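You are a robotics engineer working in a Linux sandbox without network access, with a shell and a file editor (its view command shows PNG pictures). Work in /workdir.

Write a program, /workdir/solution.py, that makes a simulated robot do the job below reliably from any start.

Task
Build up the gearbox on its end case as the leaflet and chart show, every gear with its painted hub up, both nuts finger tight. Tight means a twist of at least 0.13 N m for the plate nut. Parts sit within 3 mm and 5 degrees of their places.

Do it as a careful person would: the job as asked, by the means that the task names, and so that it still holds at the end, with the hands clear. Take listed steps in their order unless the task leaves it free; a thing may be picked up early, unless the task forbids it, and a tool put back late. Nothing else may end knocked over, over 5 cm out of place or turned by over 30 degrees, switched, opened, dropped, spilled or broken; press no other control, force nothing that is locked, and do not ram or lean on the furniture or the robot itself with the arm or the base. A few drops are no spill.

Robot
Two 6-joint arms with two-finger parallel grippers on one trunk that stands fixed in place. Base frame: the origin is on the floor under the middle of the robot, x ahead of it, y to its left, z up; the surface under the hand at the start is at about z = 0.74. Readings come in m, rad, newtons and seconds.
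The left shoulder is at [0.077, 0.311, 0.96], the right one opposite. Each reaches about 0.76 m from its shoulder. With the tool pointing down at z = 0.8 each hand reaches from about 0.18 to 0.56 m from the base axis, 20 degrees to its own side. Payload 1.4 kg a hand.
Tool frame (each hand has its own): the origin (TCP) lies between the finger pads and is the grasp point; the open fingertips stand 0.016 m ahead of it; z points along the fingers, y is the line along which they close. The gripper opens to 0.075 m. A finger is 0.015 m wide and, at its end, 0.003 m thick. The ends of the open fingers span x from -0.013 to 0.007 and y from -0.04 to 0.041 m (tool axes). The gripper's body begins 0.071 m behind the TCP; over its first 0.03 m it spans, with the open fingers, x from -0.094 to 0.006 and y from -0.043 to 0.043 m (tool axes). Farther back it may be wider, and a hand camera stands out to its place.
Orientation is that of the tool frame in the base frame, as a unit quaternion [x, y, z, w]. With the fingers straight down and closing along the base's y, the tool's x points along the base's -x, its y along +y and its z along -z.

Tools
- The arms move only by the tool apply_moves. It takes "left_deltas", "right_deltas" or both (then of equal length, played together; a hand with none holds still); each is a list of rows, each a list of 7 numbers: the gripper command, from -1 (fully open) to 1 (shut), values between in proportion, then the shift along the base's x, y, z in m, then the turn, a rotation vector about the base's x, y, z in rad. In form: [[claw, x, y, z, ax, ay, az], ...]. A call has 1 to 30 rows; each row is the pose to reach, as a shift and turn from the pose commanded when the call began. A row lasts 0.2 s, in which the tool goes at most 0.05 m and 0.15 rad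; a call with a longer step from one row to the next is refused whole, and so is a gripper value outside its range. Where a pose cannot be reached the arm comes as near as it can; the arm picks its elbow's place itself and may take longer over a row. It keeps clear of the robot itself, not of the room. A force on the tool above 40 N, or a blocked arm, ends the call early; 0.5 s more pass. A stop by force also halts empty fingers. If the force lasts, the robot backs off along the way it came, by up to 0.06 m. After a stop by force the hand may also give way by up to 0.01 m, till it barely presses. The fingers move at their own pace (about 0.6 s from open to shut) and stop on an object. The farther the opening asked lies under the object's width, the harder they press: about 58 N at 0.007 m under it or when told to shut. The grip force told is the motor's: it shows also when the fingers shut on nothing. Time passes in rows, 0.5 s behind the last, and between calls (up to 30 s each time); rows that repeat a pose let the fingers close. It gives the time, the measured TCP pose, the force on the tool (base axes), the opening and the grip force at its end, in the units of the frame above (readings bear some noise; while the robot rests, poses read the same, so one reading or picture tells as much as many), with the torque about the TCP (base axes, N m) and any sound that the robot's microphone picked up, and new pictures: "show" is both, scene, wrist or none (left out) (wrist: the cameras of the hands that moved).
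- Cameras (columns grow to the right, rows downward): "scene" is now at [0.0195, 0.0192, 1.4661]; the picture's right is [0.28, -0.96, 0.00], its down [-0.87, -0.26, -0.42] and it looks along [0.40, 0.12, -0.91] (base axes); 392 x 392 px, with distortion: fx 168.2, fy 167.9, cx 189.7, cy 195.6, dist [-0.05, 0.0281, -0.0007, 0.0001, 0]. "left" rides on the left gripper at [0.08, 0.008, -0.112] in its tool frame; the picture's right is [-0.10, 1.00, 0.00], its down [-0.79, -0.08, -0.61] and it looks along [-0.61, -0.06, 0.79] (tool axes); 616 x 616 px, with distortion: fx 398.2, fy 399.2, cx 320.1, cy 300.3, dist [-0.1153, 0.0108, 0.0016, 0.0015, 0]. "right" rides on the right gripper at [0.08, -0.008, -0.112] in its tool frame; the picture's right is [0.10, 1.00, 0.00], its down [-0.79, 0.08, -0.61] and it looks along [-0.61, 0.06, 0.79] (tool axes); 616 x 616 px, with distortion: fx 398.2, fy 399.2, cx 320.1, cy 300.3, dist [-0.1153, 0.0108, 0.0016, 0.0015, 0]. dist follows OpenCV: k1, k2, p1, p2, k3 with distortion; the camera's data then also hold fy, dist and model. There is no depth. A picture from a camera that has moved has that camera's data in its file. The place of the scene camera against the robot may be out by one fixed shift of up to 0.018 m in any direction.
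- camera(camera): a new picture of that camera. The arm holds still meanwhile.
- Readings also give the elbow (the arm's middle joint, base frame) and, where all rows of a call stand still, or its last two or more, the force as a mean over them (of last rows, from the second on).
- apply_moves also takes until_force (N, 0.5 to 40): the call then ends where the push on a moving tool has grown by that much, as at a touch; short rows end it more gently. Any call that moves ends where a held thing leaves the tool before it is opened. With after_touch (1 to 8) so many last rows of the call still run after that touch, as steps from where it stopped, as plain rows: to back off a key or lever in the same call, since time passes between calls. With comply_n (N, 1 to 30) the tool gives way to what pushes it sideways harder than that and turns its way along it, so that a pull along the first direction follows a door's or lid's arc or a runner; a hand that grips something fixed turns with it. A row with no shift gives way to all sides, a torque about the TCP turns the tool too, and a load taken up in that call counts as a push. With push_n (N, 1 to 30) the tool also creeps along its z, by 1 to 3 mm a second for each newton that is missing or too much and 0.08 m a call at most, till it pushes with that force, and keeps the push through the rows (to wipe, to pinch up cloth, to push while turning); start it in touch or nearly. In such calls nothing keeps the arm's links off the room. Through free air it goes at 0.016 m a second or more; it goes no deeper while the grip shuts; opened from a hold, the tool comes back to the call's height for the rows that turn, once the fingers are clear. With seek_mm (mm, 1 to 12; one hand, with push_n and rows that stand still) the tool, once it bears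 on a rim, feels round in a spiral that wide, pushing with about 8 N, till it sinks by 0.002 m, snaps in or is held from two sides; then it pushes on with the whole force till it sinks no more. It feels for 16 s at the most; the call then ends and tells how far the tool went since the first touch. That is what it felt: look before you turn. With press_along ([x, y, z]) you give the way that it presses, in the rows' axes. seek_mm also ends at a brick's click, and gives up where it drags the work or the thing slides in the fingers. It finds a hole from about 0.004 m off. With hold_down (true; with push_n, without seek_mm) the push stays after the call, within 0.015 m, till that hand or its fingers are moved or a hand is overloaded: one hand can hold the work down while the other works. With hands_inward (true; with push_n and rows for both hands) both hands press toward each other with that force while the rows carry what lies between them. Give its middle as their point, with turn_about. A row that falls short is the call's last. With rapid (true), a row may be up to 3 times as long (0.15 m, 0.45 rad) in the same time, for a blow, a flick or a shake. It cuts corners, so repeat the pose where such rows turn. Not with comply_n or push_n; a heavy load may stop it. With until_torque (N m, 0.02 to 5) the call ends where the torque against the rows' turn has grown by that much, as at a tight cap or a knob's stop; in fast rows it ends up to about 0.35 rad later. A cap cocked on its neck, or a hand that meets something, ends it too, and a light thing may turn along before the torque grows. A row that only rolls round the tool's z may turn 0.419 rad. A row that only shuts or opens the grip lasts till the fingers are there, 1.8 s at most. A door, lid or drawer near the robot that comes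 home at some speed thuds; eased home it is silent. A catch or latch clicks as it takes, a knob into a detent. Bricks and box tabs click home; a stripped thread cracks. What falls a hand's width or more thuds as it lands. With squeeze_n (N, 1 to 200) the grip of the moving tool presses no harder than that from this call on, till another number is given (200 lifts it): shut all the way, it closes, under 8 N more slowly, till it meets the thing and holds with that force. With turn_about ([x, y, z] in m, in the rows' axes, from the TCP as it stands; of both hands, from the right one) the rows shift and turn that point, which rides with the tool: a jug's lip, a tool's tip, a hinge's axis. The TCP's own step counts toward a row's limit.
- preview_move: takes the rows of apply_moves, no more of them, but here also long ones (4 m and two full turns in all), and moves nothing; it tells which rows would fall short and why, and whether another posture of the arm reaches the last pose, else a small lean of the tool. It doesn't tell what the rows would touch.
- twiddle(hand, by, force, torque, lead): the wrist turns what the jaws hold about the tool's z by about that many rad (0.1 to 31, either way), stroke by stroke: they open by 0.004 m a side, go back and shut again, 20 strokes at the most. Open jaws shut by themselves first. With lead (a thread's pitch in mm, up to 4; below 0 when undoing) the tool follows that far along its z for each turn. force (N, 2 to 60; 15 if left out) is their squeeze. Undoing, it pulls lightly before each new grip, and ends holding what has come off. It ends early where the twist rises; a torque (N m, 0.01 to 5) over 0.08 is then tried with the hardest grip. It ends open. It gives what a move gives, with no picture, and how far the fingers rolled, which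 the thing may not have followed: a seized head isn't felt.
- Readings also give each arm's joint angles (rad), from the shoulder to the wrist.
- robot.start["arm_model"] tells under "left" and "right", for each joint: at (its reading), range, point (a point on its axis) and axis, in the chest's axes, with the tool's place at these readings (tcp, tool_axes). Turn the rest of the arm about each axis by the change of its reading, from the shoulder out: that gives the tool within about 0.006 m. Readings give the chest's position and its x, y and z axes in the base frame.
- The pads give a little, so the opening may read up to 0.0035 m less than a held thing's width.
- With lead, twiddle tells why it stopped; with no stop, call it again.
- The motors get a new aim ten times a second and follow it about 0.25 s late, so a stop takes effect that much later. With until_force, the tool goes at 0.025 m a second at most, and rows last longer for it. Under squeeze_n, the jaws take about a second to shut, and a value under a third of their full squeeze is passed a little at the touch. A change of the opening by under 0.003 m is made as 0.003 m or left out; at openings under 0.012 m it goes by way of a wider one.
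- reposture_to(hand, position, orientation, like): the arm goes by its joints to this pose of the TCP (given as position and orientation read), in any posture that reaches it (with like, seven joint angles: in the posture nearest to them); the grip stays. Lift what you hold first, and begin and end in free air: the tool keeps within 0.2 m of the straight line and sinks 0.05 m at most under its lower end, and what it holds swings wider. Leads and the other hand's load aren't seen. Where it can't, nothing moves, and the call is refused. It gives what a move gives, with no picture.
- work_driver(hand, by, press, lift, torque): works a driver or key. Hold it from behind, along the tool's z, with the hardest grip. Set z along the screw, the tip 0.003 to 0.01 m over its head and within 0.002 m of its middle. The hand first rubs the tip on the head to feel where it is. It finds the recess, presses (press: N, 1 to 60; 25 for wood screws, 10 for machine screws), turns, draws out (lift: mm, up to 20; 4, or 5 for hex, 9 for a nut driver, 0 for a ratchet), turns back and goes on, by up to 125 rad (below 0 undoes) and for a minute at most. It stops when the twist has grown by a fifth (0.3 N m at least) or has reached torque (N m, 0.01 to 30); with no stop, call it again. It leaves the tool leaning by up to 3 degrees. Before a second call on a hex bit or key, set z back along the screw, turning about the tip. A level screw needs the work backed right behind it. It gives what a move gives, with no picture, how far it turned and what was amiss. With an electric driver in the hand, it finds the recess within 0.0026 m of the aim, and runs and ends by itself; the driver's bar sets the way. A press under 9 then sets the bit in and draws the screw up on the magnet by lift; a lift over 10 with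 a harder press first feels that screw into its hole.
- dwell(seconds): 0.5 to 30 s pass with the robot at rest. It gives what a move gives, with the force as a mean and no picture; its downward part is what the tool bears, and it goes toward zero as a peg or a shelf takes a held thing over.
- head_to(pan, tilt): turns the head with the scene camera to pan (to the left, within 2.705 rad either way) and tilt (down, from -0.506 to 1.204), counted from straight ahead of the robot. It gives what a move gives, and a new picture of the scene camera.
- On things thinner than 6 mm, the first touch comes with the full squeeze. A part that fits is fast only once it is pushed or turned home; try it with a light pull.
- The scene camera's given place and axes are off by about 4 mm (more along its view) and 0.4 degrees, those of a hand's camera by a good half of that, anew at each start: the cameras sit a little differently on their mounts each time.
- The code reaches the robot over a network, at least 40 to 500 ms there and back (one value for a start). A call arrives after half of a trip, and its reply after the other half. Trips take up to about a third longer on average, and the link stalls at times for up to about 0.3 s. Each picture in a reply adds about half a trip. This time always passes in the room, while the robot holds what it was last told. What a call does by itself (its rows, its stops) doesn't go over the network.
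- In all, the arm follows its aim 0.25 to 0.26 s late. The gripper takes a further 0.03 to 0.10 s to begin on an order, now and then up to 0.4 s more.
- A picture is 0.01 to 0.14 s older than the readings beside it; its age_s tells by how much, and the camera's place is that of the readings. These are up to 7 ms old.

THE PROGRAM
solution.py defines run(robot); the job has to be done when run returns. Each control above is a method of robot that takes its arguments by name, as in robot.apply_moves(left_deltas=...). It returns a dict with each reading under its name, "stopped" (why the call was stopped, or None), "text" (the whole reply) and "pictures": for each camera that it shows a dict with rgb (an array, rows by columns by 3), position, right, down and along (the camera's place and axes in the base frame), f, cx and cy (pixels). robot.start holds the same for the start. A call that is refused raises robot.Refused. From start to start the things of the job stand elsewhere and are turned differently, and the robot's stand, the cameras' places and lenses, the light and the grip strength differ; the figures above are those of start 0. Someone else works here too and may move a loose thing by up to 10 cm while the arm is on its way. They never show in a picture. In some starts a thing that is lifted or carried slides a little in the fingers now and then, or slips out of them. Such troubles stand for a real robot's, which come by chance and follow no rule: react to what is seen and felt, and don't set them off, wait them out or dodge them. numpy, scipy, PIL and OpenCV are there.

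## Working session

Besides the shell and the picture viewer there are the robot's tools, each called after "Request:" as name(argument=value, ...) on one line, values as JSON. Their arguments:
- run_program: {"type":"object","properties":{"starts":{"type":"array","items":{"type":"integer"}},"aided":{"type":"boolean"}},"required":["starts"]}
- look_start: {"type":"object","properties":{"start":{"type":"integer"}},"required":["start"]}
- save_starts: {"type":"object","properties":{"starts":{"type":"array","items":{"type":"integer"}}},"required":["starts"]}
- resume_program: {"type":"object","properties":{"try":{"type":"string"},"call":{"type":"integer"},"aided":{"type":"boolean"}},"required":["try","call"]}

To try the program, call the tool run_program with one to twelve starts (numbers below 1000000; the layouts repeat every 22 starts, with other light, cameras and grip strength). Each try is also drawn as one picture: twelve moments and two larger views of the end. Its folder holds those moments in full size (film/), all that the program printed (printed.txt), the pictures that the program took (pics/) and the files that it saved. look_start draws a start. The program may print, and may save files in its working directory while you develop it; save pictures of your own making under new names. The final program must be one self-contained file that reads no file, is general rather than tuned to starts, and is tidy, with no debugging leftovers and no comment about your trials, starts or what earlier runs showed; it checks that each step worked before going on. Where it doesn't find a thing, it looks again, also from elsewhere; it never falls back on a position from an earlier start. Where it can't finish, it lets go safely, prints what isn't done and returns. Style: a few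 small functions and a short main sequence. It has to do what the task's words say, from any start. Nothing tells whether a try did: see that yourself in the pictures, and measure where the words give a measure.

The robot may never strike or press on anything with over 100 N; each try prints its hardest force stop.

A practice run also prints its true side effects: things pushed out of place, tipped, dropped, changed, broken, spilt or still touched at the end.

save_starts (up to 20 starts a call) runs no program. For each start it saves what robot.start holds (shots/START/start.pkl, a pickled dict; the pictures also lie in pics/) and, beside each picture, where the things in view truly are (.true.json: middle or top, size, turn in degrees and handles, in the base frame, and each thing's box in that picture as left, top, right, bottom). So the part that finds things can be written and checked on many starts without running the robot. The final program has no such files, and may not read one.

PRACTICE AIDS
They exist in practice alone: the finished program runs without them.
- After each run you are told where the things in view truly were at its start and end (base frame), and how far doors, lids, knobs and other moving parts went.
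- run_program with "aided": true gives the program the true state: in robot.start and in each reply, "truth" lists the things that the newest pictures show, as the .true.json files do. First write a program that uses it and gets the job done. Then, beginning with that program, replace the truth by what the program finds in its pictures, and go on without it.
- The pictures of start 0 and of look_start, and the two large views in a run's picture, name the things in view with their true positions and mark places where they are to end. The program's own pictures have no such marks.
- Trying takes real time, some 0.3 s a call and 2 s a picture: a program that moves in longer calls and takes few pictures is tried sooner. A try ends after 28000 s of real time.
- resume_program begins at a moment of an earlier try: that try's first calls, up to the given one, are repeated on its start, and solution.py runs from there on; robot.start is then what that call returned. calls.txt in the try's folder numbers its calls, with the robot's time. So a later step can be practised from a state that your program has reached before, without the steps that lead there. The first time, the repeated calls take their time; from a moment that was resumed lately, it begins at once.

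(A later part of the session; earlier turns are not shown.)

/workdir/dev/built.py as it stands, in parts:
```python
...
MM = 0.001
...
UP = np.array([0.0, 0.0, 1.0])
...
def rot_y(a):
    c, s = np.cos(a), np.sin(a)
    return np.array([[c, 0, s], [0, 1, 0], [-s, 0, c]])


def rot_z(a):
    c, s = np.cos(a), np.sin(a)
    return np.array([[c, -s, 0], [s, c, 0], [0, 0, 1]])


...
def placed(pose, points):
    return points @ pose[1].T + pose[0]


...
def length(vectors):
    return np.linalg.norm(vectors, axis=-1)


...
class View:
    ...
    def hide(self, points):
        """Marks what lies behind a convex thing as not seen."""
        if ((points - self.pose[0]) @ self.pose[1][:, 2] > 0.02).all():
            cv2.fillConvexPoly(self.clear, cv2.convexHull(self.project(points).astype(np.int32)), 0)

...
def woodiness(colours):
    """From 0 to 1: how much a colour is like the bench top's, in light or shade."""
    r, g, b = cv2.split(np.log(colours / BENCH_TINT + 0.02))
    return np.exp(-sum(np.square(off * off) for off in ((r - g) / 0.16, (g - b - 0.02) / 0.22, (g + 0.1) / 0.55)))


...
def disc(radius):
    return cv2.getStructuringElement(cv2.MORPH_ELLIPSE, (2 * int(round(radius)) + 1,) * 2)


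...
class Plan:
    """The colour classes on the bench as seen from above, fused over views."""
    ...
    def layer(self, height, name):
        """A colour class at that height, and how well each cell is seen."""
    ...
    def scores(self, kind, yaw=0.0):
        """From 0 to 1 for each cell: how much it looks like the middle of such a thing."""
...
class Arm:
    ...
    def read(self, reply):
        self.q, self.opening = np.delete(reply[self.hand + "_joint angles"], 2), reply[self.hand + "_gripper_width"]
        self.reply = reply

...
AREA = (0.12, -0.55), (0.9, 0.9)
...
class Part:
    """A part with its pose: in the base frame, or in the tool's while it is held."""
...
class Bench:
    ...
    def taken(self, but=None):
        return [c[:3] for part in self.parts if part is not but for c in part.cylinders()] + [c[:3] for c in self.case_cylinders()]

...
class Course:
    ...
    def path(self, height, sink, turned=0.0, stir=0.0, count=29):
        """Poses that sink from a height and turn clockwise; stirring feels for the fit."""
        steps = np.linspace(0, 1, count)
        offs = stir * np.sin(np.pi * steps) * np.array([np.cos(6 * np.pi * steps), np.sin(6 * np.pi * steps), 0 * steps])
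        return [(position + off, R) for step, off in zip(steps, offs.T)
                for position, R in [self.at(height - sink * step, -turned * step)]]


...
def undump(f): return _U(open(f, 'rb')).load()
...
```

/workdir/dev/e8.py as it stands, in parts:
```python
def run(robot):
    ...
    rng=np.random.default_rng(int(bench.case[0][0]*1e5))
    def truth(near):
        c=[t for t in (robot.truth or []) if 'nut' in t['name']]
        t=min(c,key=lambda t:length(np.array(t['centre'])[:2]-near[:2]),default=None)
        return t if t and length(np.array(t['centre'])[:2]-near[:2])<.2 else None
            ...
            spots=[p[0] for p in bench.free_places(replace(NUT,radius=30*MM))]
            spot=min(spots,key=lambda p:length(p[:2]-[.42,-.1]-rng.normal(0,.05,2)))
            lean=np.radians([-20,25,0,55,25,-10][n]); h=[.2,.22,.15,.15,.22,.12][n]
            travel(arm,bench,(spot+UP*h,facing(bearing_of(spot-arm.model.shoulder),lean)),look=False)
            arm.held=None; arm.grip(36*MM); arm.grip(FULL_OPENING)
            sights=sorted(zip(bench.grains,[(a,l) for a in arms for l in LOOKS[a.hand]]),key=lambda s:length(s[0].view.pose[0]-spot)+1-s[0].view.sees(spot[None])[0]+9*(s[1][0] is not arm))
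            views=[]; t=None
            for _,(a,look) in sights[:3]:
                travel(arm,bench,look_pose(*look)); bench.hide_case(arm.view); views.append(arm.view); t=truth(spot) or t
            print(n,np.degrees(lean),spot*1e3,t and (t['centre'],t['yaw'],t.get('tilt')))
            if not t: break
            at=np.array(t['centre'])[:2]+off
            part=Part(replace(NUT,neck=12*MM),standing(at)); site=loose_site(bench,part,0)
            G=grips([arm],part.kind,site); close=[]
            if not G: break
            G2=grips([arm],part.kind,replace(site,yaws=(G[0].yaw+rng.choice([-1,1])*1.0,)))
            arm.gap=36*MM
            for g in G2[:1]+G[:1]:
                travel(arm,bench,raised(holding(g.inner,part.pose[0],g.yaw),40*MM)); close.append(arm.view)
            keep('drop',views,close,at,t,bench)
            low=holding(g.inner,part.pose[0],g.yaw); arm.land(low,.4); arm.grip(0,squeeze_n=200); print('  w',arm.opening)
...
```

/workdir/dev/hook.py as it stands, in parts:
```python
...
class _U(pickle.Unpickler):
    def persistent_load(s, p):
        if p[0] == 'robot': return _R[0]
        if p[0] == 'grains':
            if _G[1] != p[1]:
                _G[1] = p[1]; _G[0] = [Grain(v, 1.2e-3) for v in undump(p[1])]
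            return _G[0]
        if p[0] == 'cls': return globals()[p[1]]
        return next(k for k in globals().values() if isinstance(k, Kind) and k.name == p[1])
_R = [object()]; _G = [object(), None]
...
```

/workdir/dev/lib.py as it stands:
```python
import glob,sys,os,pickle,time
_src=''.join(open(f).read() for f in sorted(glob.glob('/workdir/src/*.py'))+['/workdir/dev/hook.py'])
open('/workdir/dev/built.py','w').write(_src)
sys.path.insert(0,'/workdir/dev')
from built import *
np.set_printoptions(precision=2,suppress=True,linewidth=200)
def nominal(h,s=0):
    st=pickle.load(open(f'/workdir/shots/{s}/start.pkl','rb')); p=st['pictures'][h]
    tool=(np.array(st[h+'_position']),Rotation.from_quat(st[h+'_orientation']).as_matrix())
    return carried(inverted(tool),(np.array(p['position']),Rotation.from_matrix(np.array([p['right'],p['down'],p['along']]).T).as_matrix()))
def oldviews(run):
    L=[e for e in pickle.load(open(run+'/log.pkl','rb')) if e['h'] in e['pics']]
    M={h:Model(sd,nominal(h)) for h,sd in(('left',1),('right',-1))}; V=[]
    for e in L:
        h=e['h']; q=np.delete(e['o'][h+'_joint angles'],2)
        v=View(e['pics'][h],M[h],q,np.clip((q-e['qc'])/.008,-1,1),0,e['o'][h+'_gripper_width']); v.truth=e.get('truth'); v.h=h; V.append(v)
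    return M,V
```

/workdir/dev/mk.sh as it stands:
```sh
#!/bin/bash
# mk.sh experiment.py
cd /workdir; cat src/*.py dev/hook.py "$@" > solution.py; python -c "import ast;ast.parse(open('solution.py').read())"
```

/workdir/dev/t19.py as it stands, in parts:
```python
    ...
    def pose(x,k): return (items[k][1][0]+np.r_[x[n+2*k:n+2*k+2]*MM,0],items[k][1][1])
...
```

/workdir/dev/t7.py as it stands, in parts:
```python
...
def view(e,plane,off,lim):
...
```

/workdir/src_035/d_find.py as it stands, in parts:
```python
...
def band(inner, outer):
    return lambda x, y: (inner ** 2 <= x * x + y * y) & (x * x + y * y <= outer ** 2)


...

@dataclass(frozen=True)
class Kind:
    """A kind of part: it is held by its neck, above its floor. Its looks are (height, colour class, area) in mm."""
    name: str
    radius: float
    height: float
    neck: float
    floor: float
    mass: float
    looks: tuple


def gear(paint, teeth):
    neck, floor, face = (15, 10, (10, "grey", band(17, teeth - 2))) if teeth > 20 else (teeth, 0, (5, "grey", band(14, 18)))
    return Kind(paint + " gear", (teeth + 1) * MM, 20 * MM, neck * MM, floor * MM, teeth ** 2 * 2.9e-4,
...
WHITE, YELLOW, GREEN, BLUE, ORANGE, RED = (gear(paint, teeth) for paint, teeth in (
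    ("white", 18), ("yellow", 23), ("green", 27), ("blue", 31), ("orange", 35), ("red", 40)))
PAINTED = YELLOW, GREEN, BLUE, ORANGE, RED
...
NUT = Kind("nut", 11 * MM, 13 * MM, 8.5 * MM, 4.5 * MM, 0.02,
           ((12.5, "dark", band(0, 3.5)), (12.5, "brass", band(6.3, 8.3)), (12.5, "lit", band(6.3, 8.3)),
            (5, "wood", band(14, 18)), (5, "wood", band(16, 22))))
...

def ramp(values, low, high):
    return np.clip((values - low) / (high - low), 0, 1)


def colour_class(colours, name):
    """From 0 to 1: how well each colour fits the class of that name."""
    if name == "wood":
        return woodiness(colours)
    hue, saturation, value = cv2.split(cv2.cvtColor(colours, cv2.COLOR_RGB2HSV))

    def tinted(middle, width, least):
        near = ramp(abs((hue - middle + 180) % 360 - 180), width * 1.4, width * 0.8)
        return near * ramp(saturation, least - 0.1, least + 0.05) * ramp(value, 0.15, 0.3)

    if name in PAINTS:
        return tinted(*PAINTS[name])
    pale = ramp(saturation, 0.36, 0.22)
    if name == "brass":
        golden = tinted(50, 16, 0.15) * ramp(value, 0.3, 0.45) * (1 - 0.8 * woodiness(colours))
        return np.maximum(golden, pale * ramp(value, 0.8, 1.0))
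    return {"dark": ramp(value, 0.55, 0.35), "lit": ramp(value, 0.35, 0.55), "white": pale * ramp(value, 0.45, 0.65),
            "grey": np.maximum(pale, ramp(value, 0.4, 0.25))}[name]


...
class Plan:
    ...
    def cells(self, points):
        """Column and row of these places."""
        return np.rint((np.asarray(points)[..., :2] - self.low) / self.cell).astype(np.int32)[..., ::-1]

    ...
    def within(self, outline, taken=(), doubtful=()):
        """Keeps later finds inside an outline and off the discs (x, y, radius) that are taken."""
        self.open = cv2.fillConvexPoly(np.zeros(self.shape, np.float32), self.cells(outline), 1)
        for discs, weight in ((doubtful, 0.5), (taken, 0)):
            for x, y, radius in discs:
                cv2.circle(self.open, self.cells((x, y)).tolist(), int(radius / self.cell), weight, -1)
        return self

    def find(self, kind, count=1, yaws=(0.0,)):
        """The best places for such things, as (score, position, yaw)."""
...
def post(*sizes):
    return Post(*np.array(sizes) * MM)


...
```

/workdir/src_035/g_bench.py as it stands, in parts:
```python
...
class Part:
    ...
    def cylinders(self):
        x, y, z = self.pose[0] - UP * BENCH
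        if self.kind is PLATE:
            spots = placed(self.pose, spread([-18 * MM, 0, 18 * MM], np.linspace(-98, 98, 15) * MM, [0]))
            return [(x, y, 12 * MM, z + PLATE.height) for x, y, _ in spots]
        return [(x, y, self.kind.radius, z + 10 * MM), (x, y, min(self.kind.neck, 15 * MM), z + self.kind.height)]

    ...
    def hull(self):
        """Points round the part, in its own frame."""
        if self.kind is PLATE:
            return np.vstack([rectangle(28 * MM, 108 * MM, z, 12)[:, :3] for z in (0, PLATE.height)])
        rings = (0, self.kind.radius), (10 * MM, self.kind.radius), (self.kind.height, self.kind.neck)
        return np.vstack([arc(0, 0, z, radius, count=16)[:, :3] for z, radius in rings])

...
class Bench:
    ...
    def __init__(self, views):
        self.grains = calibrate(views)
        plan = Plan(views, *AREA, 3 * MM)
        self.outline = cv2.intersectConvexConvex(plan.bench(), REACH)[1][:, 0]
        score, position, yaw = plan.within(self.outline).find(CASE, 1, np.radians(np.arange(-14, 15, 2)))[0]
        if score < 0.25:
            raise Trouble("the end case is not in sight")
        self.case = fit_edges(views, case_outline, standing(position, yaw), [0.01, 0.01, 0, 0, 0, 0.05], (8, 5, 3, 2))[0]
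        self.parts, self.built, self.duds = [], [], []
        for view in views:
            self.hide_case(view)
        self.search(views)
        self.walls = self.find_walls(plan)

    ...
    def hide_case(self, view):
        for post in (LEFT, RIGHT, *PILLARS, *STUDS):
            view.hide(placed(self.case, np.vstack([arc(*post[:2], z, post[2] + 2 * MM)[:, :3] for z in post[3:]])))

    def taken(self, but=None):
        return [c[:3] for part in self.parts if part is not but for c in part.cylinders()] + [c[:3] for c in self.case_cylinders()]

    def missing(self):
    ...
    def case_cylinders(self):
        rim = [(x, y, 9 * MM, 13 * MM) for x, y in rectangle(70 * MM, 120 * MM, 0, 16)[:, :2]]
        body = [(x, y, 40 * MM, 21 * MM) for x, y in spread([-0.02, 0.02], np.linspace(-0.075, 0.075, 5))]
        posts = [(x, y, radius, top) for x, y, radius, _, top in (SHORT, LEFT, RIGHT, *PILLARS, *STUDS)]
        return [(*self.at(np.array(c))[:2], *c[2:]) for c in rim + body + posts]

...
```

Request:
run_program(starts=[0,3,6,9,12,15], aided=true)

```text
start 0: the program ran to its end; ended at 92 s after 23 calls; force stops 0; side effects: gb nut0 is still touched; picture: runs/037_start0/film.png
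truly, at the start (base frame, m): eighteen tooth gear middle [0.593, 0.49, 0.75], turned -88.0 degrees; forty tooth gear middle [0.469, 0.716, 0.75], turned -24.0 degrees; twenty-three tooth gear middle [0.406, 0.601, 0.75], turned -47.0 degrees; spacer sleeve middle [0.394, -0.055, 0.745], turned -145.0 degrees; synchro hub middle [0.575, -0.232, 0.745], turned -58.0 degrees; twenty-three tooth gear middle [0.26, 0.324, 0.75], turned 103.0 degrees; thirty-five tooth gear middle [0.306, 0.508, 0.75], turned 41.0 degrees; spacer sleeve middle [0.268, -0.258, 0.745], turned 68.0 degrees; spacer sleeve middle [0.394, -0.133, 0.745], turned 134.0 degrees; twenty-seven tooth gear middle [0.291, 0.631, 0.75], turned 57.0 degrees; thirty-one tooth gear middle [0.413, 0.49, 0.75], turned 100.0 degrees; spacer sleeve middle [0.258, 0.039, 0.745], turned 49.0 degrees; synchro hub middle [0.26, -0.166, 0.745], turned -34.0 degrees; thirty-one tooth gear middle [0.566, 0.388, 0.75], turned 22.0 degrees; twenty-seven tooth gear middle [0.436, 0.395, 0.75], turned 158.0 degrees; sealed bearing middle [0.361, -0.214, 0.746], turned -64.0 degrees
truly, at the end (base frame, m): forty tooth gear middle [0.469, 0.716, 0.75], turned -24.0 degrees; twenty-three tooth gear middle [0.406, 0.601, 0.75], turned -47.0 degrees; spacer sleeve middle [0.394, -0.055, 0.745], turned -145.0 degrees; synchro hub middle [0.575, -0.232, 0.745], turned -58.0 degrees; twenty-three tooth gear middle [0.26, 0.324, 0.75], turned 103.0 degrees; thirty-five tooth gear middle [0.306, 0.508, 0.75], turned 41.0 degrees; spacer sleeve middle [0.268, -0.258, 0.745], turned 68.0 degrees; spacer sleeve middle [0.394, -0.133, 0.745], turned 134.0 degrees; twenty-seven tooth gear middle [0.291, 0.631, 0.75], turned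 57.0 degrees; spacer sleeve middle [0.258, 0.039, 0.745], turned 49.0 degrees; synchro hub middle [0.26, -0.166, 0.745], turned -34.0 degrees; sealed bearing middle [0.361, -0.214, 0.746], turned -64.0 degrees; sealed bearing middle [0.483, -0.218, 0.746], turned -106.0 degrees; bearing plate middle [0.579, 0.145, 0.745], turned 82.0 degrees; plate nut middle [0.39, 0.014, 0.747], turned -135.0 degrees; plate nut middle [0.626, -0.07, 0.747], turned -79.0 degrees
Traceback (most recent call last):
  File "solution.py", line 1736, in run
    off=part.pose[0][:2]-np.array(truth(part.pose[0])['centre'])[:2]
                                  ~~~~~~~~~~~~~~~~~~~^^^^^^^^^^
TypeError: 'NoneType' object is not subscriptable

start 3: the program ran to its end; ended at 86 s after 23 calls; force stops 0; side effects: gb nut1 is still touched; picture: runs/037_start3/film.png
truly, at the start (base frame, m): eighteen tooth gear middle [0.677, 0.279, 0.75], turned -100.0 degrees; forty tooth gear middle [0.609, 0.517, 0.75], turned 58.0 degrees; twenty-three tooth gear middle [0.499, 0.561, 0.75], turned -61.0 degrees; spacer sleeve middle [0.496, -0.074, 0.745], turned 110.0 degrees; synchro hub middle [0.531, -0.258, 0.745], turned -105.0 degrees; twenty-three tooth gear middle [0.434, 0.281, 0.75], turned -118.0 degrees; thirty-five tooth gear middle [0.401, 0.377, 0.75], turned 33.0 degrees; spacer sleeve middle [0.356, -0.102, 0.745], turned 82.0 degrees; spacer sleeve middle [0.358, 0.043, 0.745], turned 150.0 degrees; twenty-seven tooth gear middle [0.384, 0.479, 0.75], turned 57.0 degrees; thirty-one tooth gear middle [0.558, 0.402, 0.75], turned 116.0 degrees; spacer sleeve middle [0.355, -0.383, 0.745], turned 8.0 degrees; synchro hub middle [0.529, -0.37, 0.745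], turned -134.0 degrees; thirty-one tooth gear middle [0.692, 0.157, 0.75], turned -165.0 degrees; twenty-seven tooth gear middle [0.569, 0.303, 0.75], turned 174.0 degrees; sealed bearing middle [0.381, -0.226, 0.746], turned -178.0 degrees
truly, at the end (base frame, m): eighteen tooth gear middle [0.677, 0.279, 0.75], turned -100.0 degrees; forty tooth gear middle [0.609, 0.517, 0.75], turned 58.0 degrees; twenty-three tooth gear middle [0.499, 0.561, 0.75], turned -61.0 degrees; spacer sleeve middle [0.496, -0.074, 0.745], turned 110.0 degrees; synchro hub middle [0.531, -0.258, 0.745], turned -105.0 degrees; twenty-three tooth gear middle [0.434, 0.281, 0.75], turned -118.0 degrees; thirty-five tooth gear middle [0.401, 0.377, 0.75], turned 33.0 degrees; spacer sleeve middle [0.356, -0.102, 0.745], turned 82.0 degrees; spacer sleeve middle [0.358, 0.043, 0.745], turned 150.0 degrees; twenty-seven tooth gear middle [0.384, 0.479, 0.75], turned 57.0 degrees; thirty-one tooth gear middle [0.558, 0.402, 0.75], turned 116.0 degrees; spacer sleeve middle [0.355, -0.383, 0.745], turned 8.0 degrees; synchro hub middle [0.529, -0.37, 0.745], turned -134.0 degrees; thirty-one tooth gear middle [0.692, 0.157, 0.75], turned -165.0 degrees; twenty-seven tooth gear middle [0.569, 0.303, 0.75], turned 174.0 degrees; sealed bearing middle [0.381, -0.226, 0.746], turned -178.0 degrees
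Traceback (most recent call last):
  File "solution.py", line 1736, in run
    off=part.pose[0][:2]-np.array(truth(part.pose[0])['centre'])[:2]
                                  ~~~~~~~~~~~~~~~~~~~^^^^^^^^^^
TypeError: 'NoneType' object is not subscriptable

start 6: the program ran to its end; ended at 93 s after 23 calls; force stops 0; side effects: gb nut1 is still touched; picture: runs/037_start6/film.png
truly, at the start (base frame, m): eighteen tooth gear middle [0.442, 0.552, 0.75], turned 156.0 degrees; forty tooth gear middle [0.282, 0.72, 0.75], turned -113.0 degrees; twenty-three tooth gear middle [0.357, 0.512, 0.75], turned 105.0 degrees; spacer sleeve middle [0.55, 0.098, 0.745], turned 18.0 degrees; synchro hub middle [0.567, -0.283, 0.745], turned -80.0 degrees; twenty-three tooth gear middle [0.272, 0.348, 0.75], turned 20.0 degrees; thirty-five tooth gear middle [0.255, 0.498, 0.75], turned -69.0 degrees; spacer sleeve middle [0.303, -0.096, 0.745], turned 84.0 degrees; spacer sleeve middle [0.259, -0.168, 0.745], turned 173.0 degrees; twenty-seven tooth gear middle [0.322, 0.613, 0.75], turned 100.0 degrees; thirty-one tooth gear middle [0.53, 0.396, 0.75], turned 64.0 degrees; spacer sleeve middle [0.612, -0.127, 0.745], turned -158.0 degrees; synchro hub middle [0.492, -0.094, 0.745], turned 109.0 degrees; thirty-one tooth gear middle [0.56, 0.174, 0.75], turned 21.0 degrees; twenty-seven tooth gear middle [0.421, 0.43, 0.75], turned 133.0 degrees; sealed bearing middle [0.481, -0.174, 0.746], turned -3.0 degrees
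truly, at the end (base frame, m): eighteen tooth gear middle [0.442, 0.552, 0.75], turned 156.0 degrees; forty tooth gear middle [0.282, 0.72, 0.75], turned -113.0 degrees; twenty-three tooth gear middle [0.357, 0.512, 0.75], turned 105.0 degrees; spacer sleeve middle [0.55, 0.098, 0.745], turned 18.0 degrees; synchro hub middle [0.567, -0.283, 0.745], turned -80.0 degrees; thirty-five tooth gear middle [0.255, 0.498, 0.75], turned -69.0 degrees; spacer sleeve middle [0.303, -0.096, 0.745], turned 84.0 degrees; spacer sleeve middle [0.259, -0.168, 0.745], turned 173.0 degrees; twenty-seven tooth gear middle [0.322, 0.613, 0.75], turned 100.0 degrees; synchro hub middle [0.492, -0.094, 0.745], turned 109.0 degrees; thirty-one tooth gear middle [0.56, 0.174, 0.75], turned 21.0 degrees; twenty-seven tooth gear middle [0.421, 0.43, 0.75], turned 133.0 degrees; sealed bearing middle [0.481, -0.174, 0.746], turned -3.0 degrees; sealed bearing middle [0.572, -0.194, 0.746], turned -7.0 degrees; bearing plate middle [0.335, 0.038, 0.745], turned 171.0 degrees; plate nut middle [0.56, 0.035, 0.747], turned 92.0 degrees
Traceback (most recent call last):
  File "solution.py", line 1736, in run
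    off=part.pose[0][:2]-np.array(truth(part.pose[0])['centre'])[:2]
                                  ~~~~~~~~~~~~~~~~~~~^^^^^^^^^^
TypeError: 'NoneType' object is not subscriptable

start 9: the program ran to its end; ended at 91 s after 24 calls; force stops 0; side effects: gb nut1 is still touched; picture: runs/037_start9/film.png
truly, at the start (base frame, m): eighteen tooth gear middle [0.688, 0.424, 0.75], turned -87.0 degrees; forty tooth gear middle [0.62, 0.515, 0.75], turned 107.0 degrees; twenty-three tooth gear middle [0.488, 0.517, 0.75], turned 113.0 degrees; spacer sleeve middle [0.502, -0.068, 0.745], turned -82.0 degrees; synchro hub middle [0.651, -0.283, 0.745], turned 39.0 degrees; twenty-three tooth gear middle [0.378, 0.297, 0.75], turned 25.0 degrees; thirty-five tooth gear middle [0.415, 0.394, 0.75], turned 166.0 degrees; spacer sleeve middle [0.569, -0.231, 0.745], turned -140.0 degrees; spacer sleeve middle [0.347, -0.185, 0.745], turned -106.0 degrees; twenty-seven tooth gear middle [0.412, 0.55, 0.75], turned 89.0 degrees; thirty-one tooth gear middle [0.635, 0.342, 0.75], turned 73.0 degrees; spacer sleeve middle [0.4, -0.423, 0.745], turned 67.0 degrees; synchro hub middle [0.463, -0.307, 0.745], turned 111.0 degrees; thirty-one tooth gear middle [0.647, 0.18, 0.75], turned -163.0 degrees; twenty-seven tooth gear middle [0.54, 0.341, 0.75], turned 172.0 degrees; sealed bearing middle [0.367, 0.082, 0.746], turned 42.0 degrees
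truly, at the end (base frame, m): eighteen tooth gear middle [0.688, 0.424, 0.75], turned -87.0 degrees; forty tooth gear middle [0.62, 0.515, 0.75], turned 107.0 degrees; twenty-three tooth gear middle [0.488, 0.517, 0.75], turned 113.0 degrees; spacer sleeve middle [0.502, -0.068, 0.745], turned -82.0 degrees; synchro hub middle [0.651, -0.283, 0.745], turned 39.0 degrees; twenty-three tooth gear middle [0.378, 0.297, 0.75], turned 25.0 degrees; thirty-five tooth gear middle [0.415, 0.394, 0.75], turned 166.0 degrees; spacer sleeve middle [0.569, -0.231, 0.745], turned -140.0 degrees; spacer sleeve middle [0.347, -0.185, 0.745], turned -106.0 degrees; twenty-seven tooth gear middle [0.412, 0.55, 0.75], turned 89.0 degrees; thirty-one tooth gear middle [0.635, 0.342, 0.75], turned 73.0 degrees; spacer sleeve middle [0.4, -0.423, 0.745], turned 67.0 degrees; synchro hub middle [0.463, -0.307, 0.745], turned 111.0 degrees; thirty-one tooth gear middle [0.647, 0.18, 0.75], turned -163.0 degrees; twenty-seven tooth gear middle [0.54, 0.341, 0.75], turned 172.0 degrees; sealed bearing middle [0.367, 0.082, 0.746], turned 42.0 degrees
Traceback (most recent call last):
  File "solution.py", line 1736, in run
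    off=part.pose[0][:2]-np.array(truth(part.pose[0])['centre'])[:2]
                                  ~~~~~~~~~~~~~~~~~~~^^^^^^^^^^
TypeError: 'NoneType' object is not subscriptable

start 12: the program ran to its end; ended at 89 s after 23 calls; force stops 0; side effects: gb nut1 is still touched; picture: runs/037_start12/film.png
truly, at the start (base frame, m): eighteen tooth gear middle [0.677, 0.44, 0.75], turned 159.0 degrees; forty tooth gear middle [0.6, 0.575, 0.75], turned -150.0 degrees; twenty-three tooth gear middle [0.498, 0.594, 0.75], turned -15.0 degrees; spacer sleeve middle [0.34, 0.027, 0.745], turned -87.0 degrees; synchro hub middle [0.397, -0.037, 0.745], turned 171.0 degrees; twenty-three tooth gear middle [0.39, 0.318, 0.75], turned -128.0 degrees; thirty-five tooth gear middle [0.386, 0.425, 0.75], turned 40.0 degrees; spacer sleeve middle [0.489, -0.348, 0.745], turned -17.0 degrees; twenty-seven tooth gear middle [0.415, 0.596, 0.75], turned 105.0 degrees; thirty-one tooth gear middle [0.513, 0.457, 0.75], turned 102.0 degrees; spacer sleeve middle [0.356, -0.313, 0.745], turned 142.0 degrees; synchro hub middle [0.599, -0.182, 0.745], turned -156.0 degrees; thirty-one tooth gear middle [0.658, 0.302, 0.75], turned 116.0 degrees; twenty-seven tooth gear middle [0.509, 0.367, 0.75], turned -171.0 degrees; sealed bearing middle [0.526, -0.036, 0.746], turned -170.0 degrees; sealed bearing middle [0.446, -0.226, 0.746], turned -158.0 degrees
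truly, at the end (base frame, m): eighteen tooth gear middle [0.677, 0.44, 0.75], turned 159.0 degrees; forty tooth gear middle [0.6, 0.575, 0.75], turned -150.0 degrees; twenty-three tooth gear middle [0.498, 0.594, 0.75], turned -15.0 degrees; spacer sleeve middle [0.34, 0.027, 0.745], turned -87.0 degrees; synchro hub middle [0.397, -0.037, 0.745], turned 171.0 degrees; twenty-three tooth gear middle [0.39, 0.318, 0.75], turned -128.0 degrees; thirty-five tooth gear middle [0.386, 0.425, 0.75], turned 40.0 degrees; spacer sleeve middle [0.489, -0.348, 0.745], turned -17.0 degrees; twenty-seven tooth gear middle [0.415, 0.596, 0.75], turned 105.0 degrees; thirty-one tooth gear middle [0.513, 0.457, 0.75], turned 102.0 degrees; spacer sleeve middle [0.356, -0.313, 0.745], turned 142.0 degrees; synchro hub middle [0.599, -0.182, 0.745], turned -156.0 degrees; thirty-one tooth gear middle [0.658, 0.302, 0.75], turned 116.0 degrees; twenty-seven tooth gear middle [0.509, 0.367, 0.75], turned -171.0 degrees; sealed bearing middle [0.526, -0.036, 0.746], turned -170.0 degrees; sealed bearing middle [0.446, -0.226, 0.746], turned -158.0 degrees
Traceback (most recent call last):
  File "solution.py", line 1736, in run
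    off=part.pose[0][:2]-np.array(truth(part.pose[0])['centre'])[:2]
                                  ~~~~~~~~~~~~~~~~~~~^^^^^^^^^^
TypeError: 'NoneType' object is not subscriptable

start 15: the program ran to its end; ended at 96 s after 26 calls; force stops 0; side effects: gb nut1 is still touched; picture: runs/037_start15/film.png
truly, at the start (base frame, m): eighteen tooth gear middle [0.548, 0.486, 0.75], turned 29.0 degrees; forty tooth gear middle [0.526, 0.64, 0.75], turned 20.0 degrees; twenty-three tooth gear middle [0.4, 0.579, 0.75], turned -46.0 degrees; spacer sleeve middle [0.239, 0.19, 0.745], turned 25.0 degrees; synchro hub middle [0.418, -0.247, 0.745], turned 81.0 degrees; twenty-three tooth gear middle [0.271, 0.315, 0.75], turned 145.0 degrees; thirty-five tooth gear middle [0.305, 0.519, 0.75], turned 150.0 degrees; spacer sleeve middle [0.618, -0.051, 0.745], turned -52.0 degrees; spacer sleeve middle [0.355, -0.177, 0.745], turned -161.0 degrees; twenty-seven tooth gear middle [0.288, 0.657, 0.75], turned -101.0 degrees; thirty-one tooth gear middle [0.421, 0.489, 0.75], turned 106.0 degrees; synchro hub middle [0.559, 0.158, 0.745], turned -73.0 degrees; thirty-one tooth gear middle [0.52, 0.262, 0.75], turned -131.0 degrees; twenty-seven tooth gear middle [0.468, 0.383, 0.75], turned -106.0 degrees; sealed bearing middle [0.291, -0.253, 0.746], turned -45.0 degrees; sealed bearing middle [0.54, 0.079, 0.746], turned 121.0 degrees
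truly, at the end (base frame, m): eighteen tooth gear middle [0.548, 0.486, 0.75], turned 29.0 degrees; forty tooth gear middle [0.526, 0.64, 0.75], turned 20.0 degrees; twenty-three tooth gear middle [0.4, 0.579, 0.75], turned -46.0 degrees; spacer sleeve middle [0.239, 0.19, 0.745], turned 25.0 degrees; synchro hub middle [0.418, -0.247, 0.745], turned 81.0 degrees; twenty-three tooth gear middle [0.271, 0.315, 0.75], turned 145.0 degrees; thirty-five tooth gear middle [0.305, 0.519, 0.75], turned 150.0 degrees; spacer sleeve middle [0.618, -0.051, 0.745], turned -52.0 degrees; twenty-seven tooth gear middle [0.288, 0.657, 0.75], turned -101.0 degrees; thirty-one tooth gear middle [0.421, 0.489, 0.75], turned 106.0 degrees; synchro hub middle [0.559, 0.158, 0.745], turned -73.0 degrees; thirty-one tooth gear middle [0.52, 0.262, 0.75], turned -131.0 degrees; twenty-seven tooth gear middle [0.468, 0.383, 0.75], turned -106.0 degrees; sealed bearing middle [0.291, -0.253, 0.746], turned -45.0 degrees; sealed bearing middle [0.54, 0.079, 0.746], turned 121.0 degrees; bearing plate middle [0.444, 0.005, 0.745], turned 0.0 degrees
Traceback (most recent call last):
  File "solution.py", line 1736, in run
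    off=part.pose[0][:2]-np.array(truth(part.pose[0])['centre'])[:2]
                                  ~~~~~~~~~~~~~~~~~~~^^^^^^^^^^
TypeError: 'NoneType' object is not subscriptable
```

```bash
cd /workdir && cat > dev/t43.py <<'EOF'
import sys; sys.path.insert(0,'/workdir/dev')
from ov import *
import glob
f=sorted(glob.glob('runs/035_start23/k[4-7]*_look.pkl')); print(f[:3])
ims=[]
for x in f[:3]:
    views,bench=undump(x)
    pl=Plan(views,(.3,-.02),(.5,.18),1.25*MM)
    row=[]
    for h,n in ((8,'wood'),(12,'brass'),(12,'lit'),(8,'dark')):
        a,s=pl.layer(h,n); row.append(np.uint8(255*a*(s>.3))[::-1,::-1])
    ims.append(cv2.resize(np.hstack(row),None,fx=2,fy=2))
cv2.imwrite('pics/m.png',np.vstack(ims))
EOF
python dev/t43.py; grep "found" runs/035_start23/log.txt | sed -n 20,32p
```

```text
['runs/035_start23/k480_look.pkl', 'runs/035_start23/k489_look.pkl', 'runs/035_start23/k505_look.pkl']
#    found nut 0.33 [ 691.5 -105.9]
#    found sleeve 0.96 [ 600.8 -143. ]
#    found nut 0.07 [565.4 -15.4]
#    found nut 0.08 [293.1 -22.5]
#    found nut 0.08 [389.1 707.2]
#    found nut 0.10 [667.5 707.2]
#    found nut 0.09 [352.7 707.2]
#    found nut 0.10 [ 769.2 -479.9]
#    found nut 0.09 [399.8  91.4]
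#    found nut 0.07 [717.3 508.9]
#    found nut 0.09 [ 780.5 -484.5]
#    found nut 0.09 [562.8 707.2]
#    found nut 0.09 [350.4 707.2]
```

View /workdir/pics/m.png

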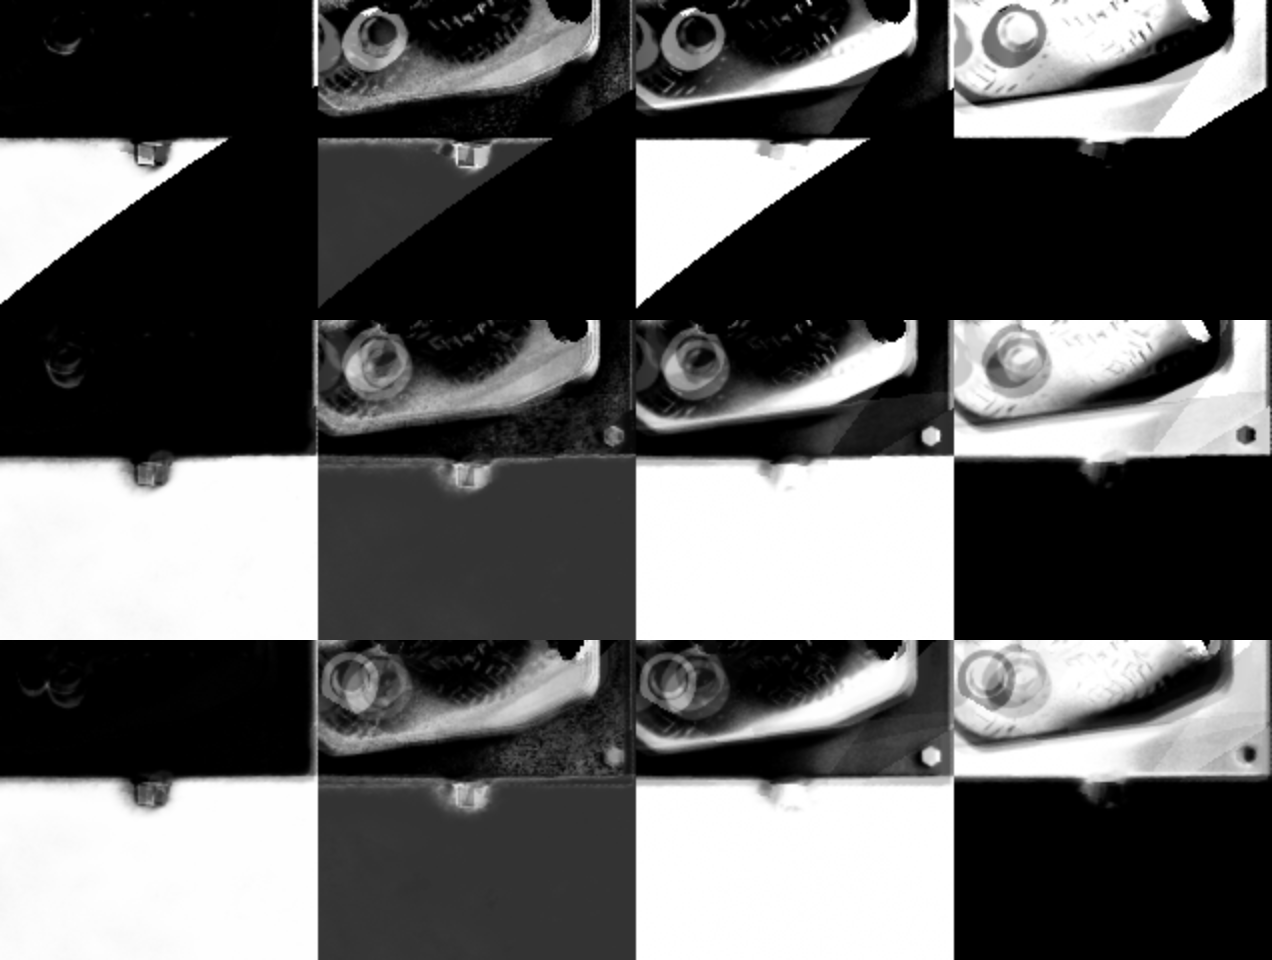

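```bash
cd /workdir && python - <<'EOF'
p='src/d_find.py'; s=open(p).read()
s=s.replace('''@dataclass(frozen=True)
class Kind:
    """A kind of part: it is held by its neck, above its floor. Its looks are (height, colour class, area) in mm."""
''','''@dataclass(frozen=True, eq=False)
class Kind:
    """A kind of part: it is held by its neck, above its floor. Its looks are (height, colour class, area) in mm.
    A part that has fallen over is a kind of its own, in whose frame the `proper` kind has the pose `lie`."""
''')
s=s.replace('''    looks: tuple

''','''    looks: tuple
    proper: object = None
    lie: tuple = None

''',1)
s=s.replace('''

def ramp(values''','''

def upset(kind, **changes):
    return replace(kind, name="upset " + kind.name, proper=kind, **{"lie": (UP * kind.height, rot_y(np.pi)), **changes})


def upset_gear(kind):
    """A gear on its hub is taken by its wall, with one finger in the bore."""
    rim = kind.radius / MM
    return upset(kind, neck=(rim - 9) / 2 * MM, floor=13 * MM,
                 looks=((20, "steel", band(11.5, 16)), (20, "steel", band(11.5, rim - 3)), (20, "dark", band(0, 8)),
                        (15, "ground", band(rim + 5, rim + 11))))


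LUMP = (10, "odd", band(0, 7)), (10, "lit", band(4, 8)), (5, "ground", band(17, 23))
LYING_NUT = upset(NUT, height=22 * MM, neck=10.5 * MM, floor=3 * MM, looks=LUMP,
                  lie=(np.array([-6, 0, 11.5]) * MM, rot_y(1.825) @ rot_z(np.pi / 2)))
UPSET = [LYING_NUT, upset(NUT, neck=11 * MM, looks=LUMP)] + [upset_gear(kind) for kind in (WHITE, *PAINTED)]


def ramp(values''')
s=s.replace('''    if name == "wood":
        return woodiness(colours)
    hue,''','''    wood = woodiness(colours)
    hue,''')
s=s.replace("(1 - 0.8 * woodiness(colours))","(1 - 0.8 * wood)")
s=s.replace('''    return {"dark": ramp(value, 0.55, 0.35), "lit": ramp(value, 0.35, 0.55), "white": pale * ramp(value, 0.45, 0.65),
            "grey": np.maximum(pale, ramp(value, 0.4, 0.25))}[name]''','''    dark = ramp(value, 0.55, 0.35)
    return {"wood": wood, "odd": 1 - wood, "ground": np.maximum(wood, 0.8 * dark), "dark": dark, "lit": 1 - dark,
            "white": pale * ramp(value, 0.45, 0.65), "steel": pale * ramp(value, 0.25, 0.4),
            "grey": np.maximum(pale, ramp(value, 0.4, 0.25))}[name]''')
open(p,'w').write(s)
p='dev/hook.py'; s=open(p).read()
s=s.replace("for k in globals().values() if","for k in [*globals().values(),*UPSET] if")
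open(p,'w').write(s)
p='dev/e8.py'; s=open(p).read()
a=s.index("    def truth"); b=s.index("    try:")
s=s[:a]+s[b:]
s=s.replace("        off=part.pose[0][:2]-np.array(truth(part.pose[0])['centre'])[:2]\n","")
s=s.replace("; t=truth(spot) or t","")
a=s.index("            print(n,"); b=s.index("            part=Part(")
s=s[:a]+'''            pl=Plan(views,*AREA,1.25*MM).within(bench.outline,bench.taken())
            t=pl.find(LYING_NUT,3); u=pl.find(NUT,1)
            print(n,np.degrees(lean),spot*1e3,[('%.2f'%x[0],x[1]*1e3) for x in t+u])
            at=max(t+u,key=lambda x:x[0]-length(x[1]-spot[:2]))[1]
'''+s[b:]
open(p,'w').write(s)
EOF
cat > dev/t43.py <<'EOF'
import sys; sys.path.insert(0,'/workdir/dev')
from ov import *
import glob
for f,k in [(x,LYING_NUT) for x in sorted(glob.glob('runs/035_start23/k[4-7]*_look.pkl'))[:3]]+[(x,UPSET[-1]) for x in sorted(glob.glob('runs/036_start35/k*_look.pkl'))[:3]]:
    views,bench=undump(f); t=time.time()
    pl=Plan(views,*AREA,1.25*MM).within(bench.outline,bench.taken())
    print(k.name,[('%.2f'%x[0],x[1]*1e3) for x in pl.find(k,3)],time.time()-t)
EOF
python dev/t43.py; dev/mk.sh dev/e8.py
```

```text
upset nut [('0.67', array([736.69, 129.01])), ('0.65', array([777.92,  41.66])), ('0.63', array([734.76, 432.36]))] 0.33786940574645996
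upset nut [('0.67', array([736.69, 129.01])), ('0.65', array([777.92,  41.66])), ('0.63', array([734.76, 432.36]))] 0.5112762451171875
upset nut [('0.60', array([737.48, 133.68])), ('0.60', array([736.62, 539.4 ])), ('0.55', array([740.22, 221.14]))] 1.3004233837127686
upset red gear [('0.57', array([708.68, 283.69])), ('0.18', array([440.65, 153.92])), ('0.17', array([772.25, 285.77]))] 0.4559626579284668
upset red gear [('0.55', array([708.6 , 283.49])), ('0.24', array([761.29, 473.97])), ('0.21', array([781.25, 404.89]))] 0.6710569858551025
upset red gear [('0.55', array([708.34, 283.84])), ('0.25', array([761.25, 473.5 ])), ('0.20', array([780.85, 404.74]))] 1.5438308715820312
```

```bash
cd /workdir && python - <<'EOF'
p='src/d_find.py'; s=open(p).read()
s=s.replace('''        self.open = cv2.fillConvexPoly(np.zeros(self.shape, np.float32), self.cells(outline), 1)
''','''        self.open = cv2.erode(cv2.fillConvexPoly(np.zeros(self.shape, np.float32), self.cells(outline), 1), disc(8 * MM / self.cell))
''')
open(p,'w').write(s)
p='src/g_bench.py'; s=open(p).read()
s=s.replace('''    def taken(self, but=None):
        return [c[:3] for part in self.parts if part is not but for c in part.cylinders()] + [c[:3] for c in self.case_cylinders()]
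''','''    def taken(self):
        """Discs over the loose parts, the case and what lies behind the walls."""
        behind = [(x + back, y, radius) for x, y, radius, _ in self.walls for back in (0, 0.04, 0.08, 0.12)]
        return [c[:3] for c in [c for part in self.parts for c in part.cylinders()] + self.case_cylinders()] + behind
''')
s=s.replace("self.parts, self.built, self.duds = [], [], []","self.parts, self.built, self.duds, self.walls = [], [], [], []")
open(p,'w').write(s)
EOF
grep -n "taken(" src/*.py; python dev/t43.py; dev/mk.sh dev/e8.py
```

```text
src/g_bench.py:77:    def taken(self):
src/g_bench.py:97:            for score, position, yaw in plan.within(self.outline, self.taken(), duds).find(kind, count, yaws):
src/g_bench.py:106:        for x, y, radius in self.taken():
upset nut [('0.67', array([736.69, 129.01])), ('0.65', array([777.92,  41.66])), ('0.63', array([734.76, 432.36]))] 0.3361201286315918
upset nut [('0.67', array([736.69, 129.01])), ('0.65', array([777.92,  41.66])), ('0.63', array([734.76, 432.36]))] 0.5497846603393555
upset nut [('0.60', array([736.88, 133.68])), ('0.60', array([736.62, 539.4 ])), ('0.54', array([738.16, 222.5 ]))] 1.2256298065185547
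upset red gear [('0.57', array([708.68, 283.69])), ('0.18', array([440.65, 153.92])), ('0.12', array([440., 215.]))] 0.400909423828125
upset red gear [('0.55', array([708.6 , 283.49])), ('0.18', array([550.61, 301.84])), ('0.18', array([440.66, 153.91]))] 0.5928008556365967
upset red gear [('0.55', array([708.34, 283.84])), ('0.20', array([442.81, 138.62])), ('0.15', array([439.29, 200.  ]))] 1.2494041919708252
```

```bash
cd /workdir && cat > dev/t44.py <<'EOF'
import sys; sys.path.insert(0,'/workdir/dev')
from ov import *
views,bench=undump('runs/035_start23/k505_look.pkl')
pl=Plan(views,*AREA,1.25*MM).within(bench.outline,bench.taken())
a,s=pl.layer(10,'odd'); sc=pl.scores(LYING_NUT)
im=np.dstack([a*s,pl.open*.4,sc])
cv2.imwrite('pics/m.png',np.uint8(255*im)[::-1,::-1])
EOF
python dev/t44.py
```

```text
(no output)
```

View /workdir/pics/m.png

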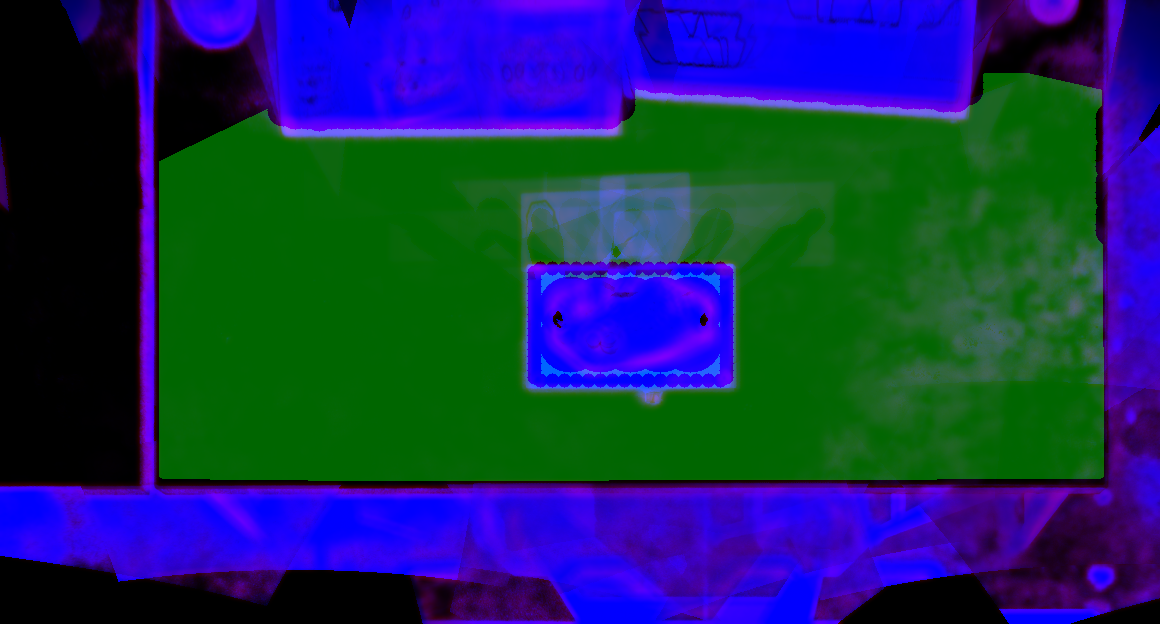

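```bash
cd /workdir && python - <<'EOF'
p='src/g_bench.py'; s=open(p).read()
s=s.replace("behind = [(x + back, y, radius) for x, y, radius, _ in self.walls for back in (0, 0.04, 0.08, 0.12)]","behind = [(x + back, y, radius) for x, y, radius, _ in self.walls for back in (-0.01, 0.03, 0.07, 0.11)]")
s=s.replace('''for z in post[3:]])))
''','''for z in post[3:]])))
        for part in self.built:
            view.hide(placed(part.pose, part.hull()))
''')
open(p,'w').write(s)
p='src/d_find.py'; s=open(p).read()
s=s.replace('(5, "ground", band(17, 23))\n','(5, "ground", band(16, 20)), (5, "ground", band(18, 24))\n')
open(p,'w').write(s)
p='dev/t43.py'; s=open(p).read()
s=s.replace("; t=time.time()","; t=time.time(); [bench.hide_case(v) for v in views]")
open(p,'w').write(s)
EOF
python dev/t43.py; dev/mk.sh dev/e8.py
```

```text
upset nut [('0.58', array([677.92,  43.71])), ('0.44', array([567.97, -10.61])), ('0.41', array([400.82,  79.66]))] 0.49489474296569824
upset nut [('0.61', array([676.44,  77.04])), ('0.56', array([676.67, 137.5 ])), ('0.54', array([678.02,  94.37]))] 0.7227070331573486
upset nut [('0.43', array([401.11,  80.46])), ('0.41', array([567.99, -10.61])), ('0.35', array([567.97, 233.09]))] 1.6337487697601318
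upset red gear [('0.57', array([708.68, 283.69])), ('0.18', array([440.65, 153.92])), ('0.13', array([440., 215.]))] 0.4508662223815918
upset red gear [('0.55', array([708.6 , 283.49])), ('0.18', array([550.61, 301.84])), ('0.18', array([440.66, 153.91]))] 0.676908016204834
upset red gear [('0.55', array([708.34, 283.84])), ('0.20', array([442.81, 138.62])), ('0.16', array([439.29, 200.  ]))] 1.5412747859954834
```

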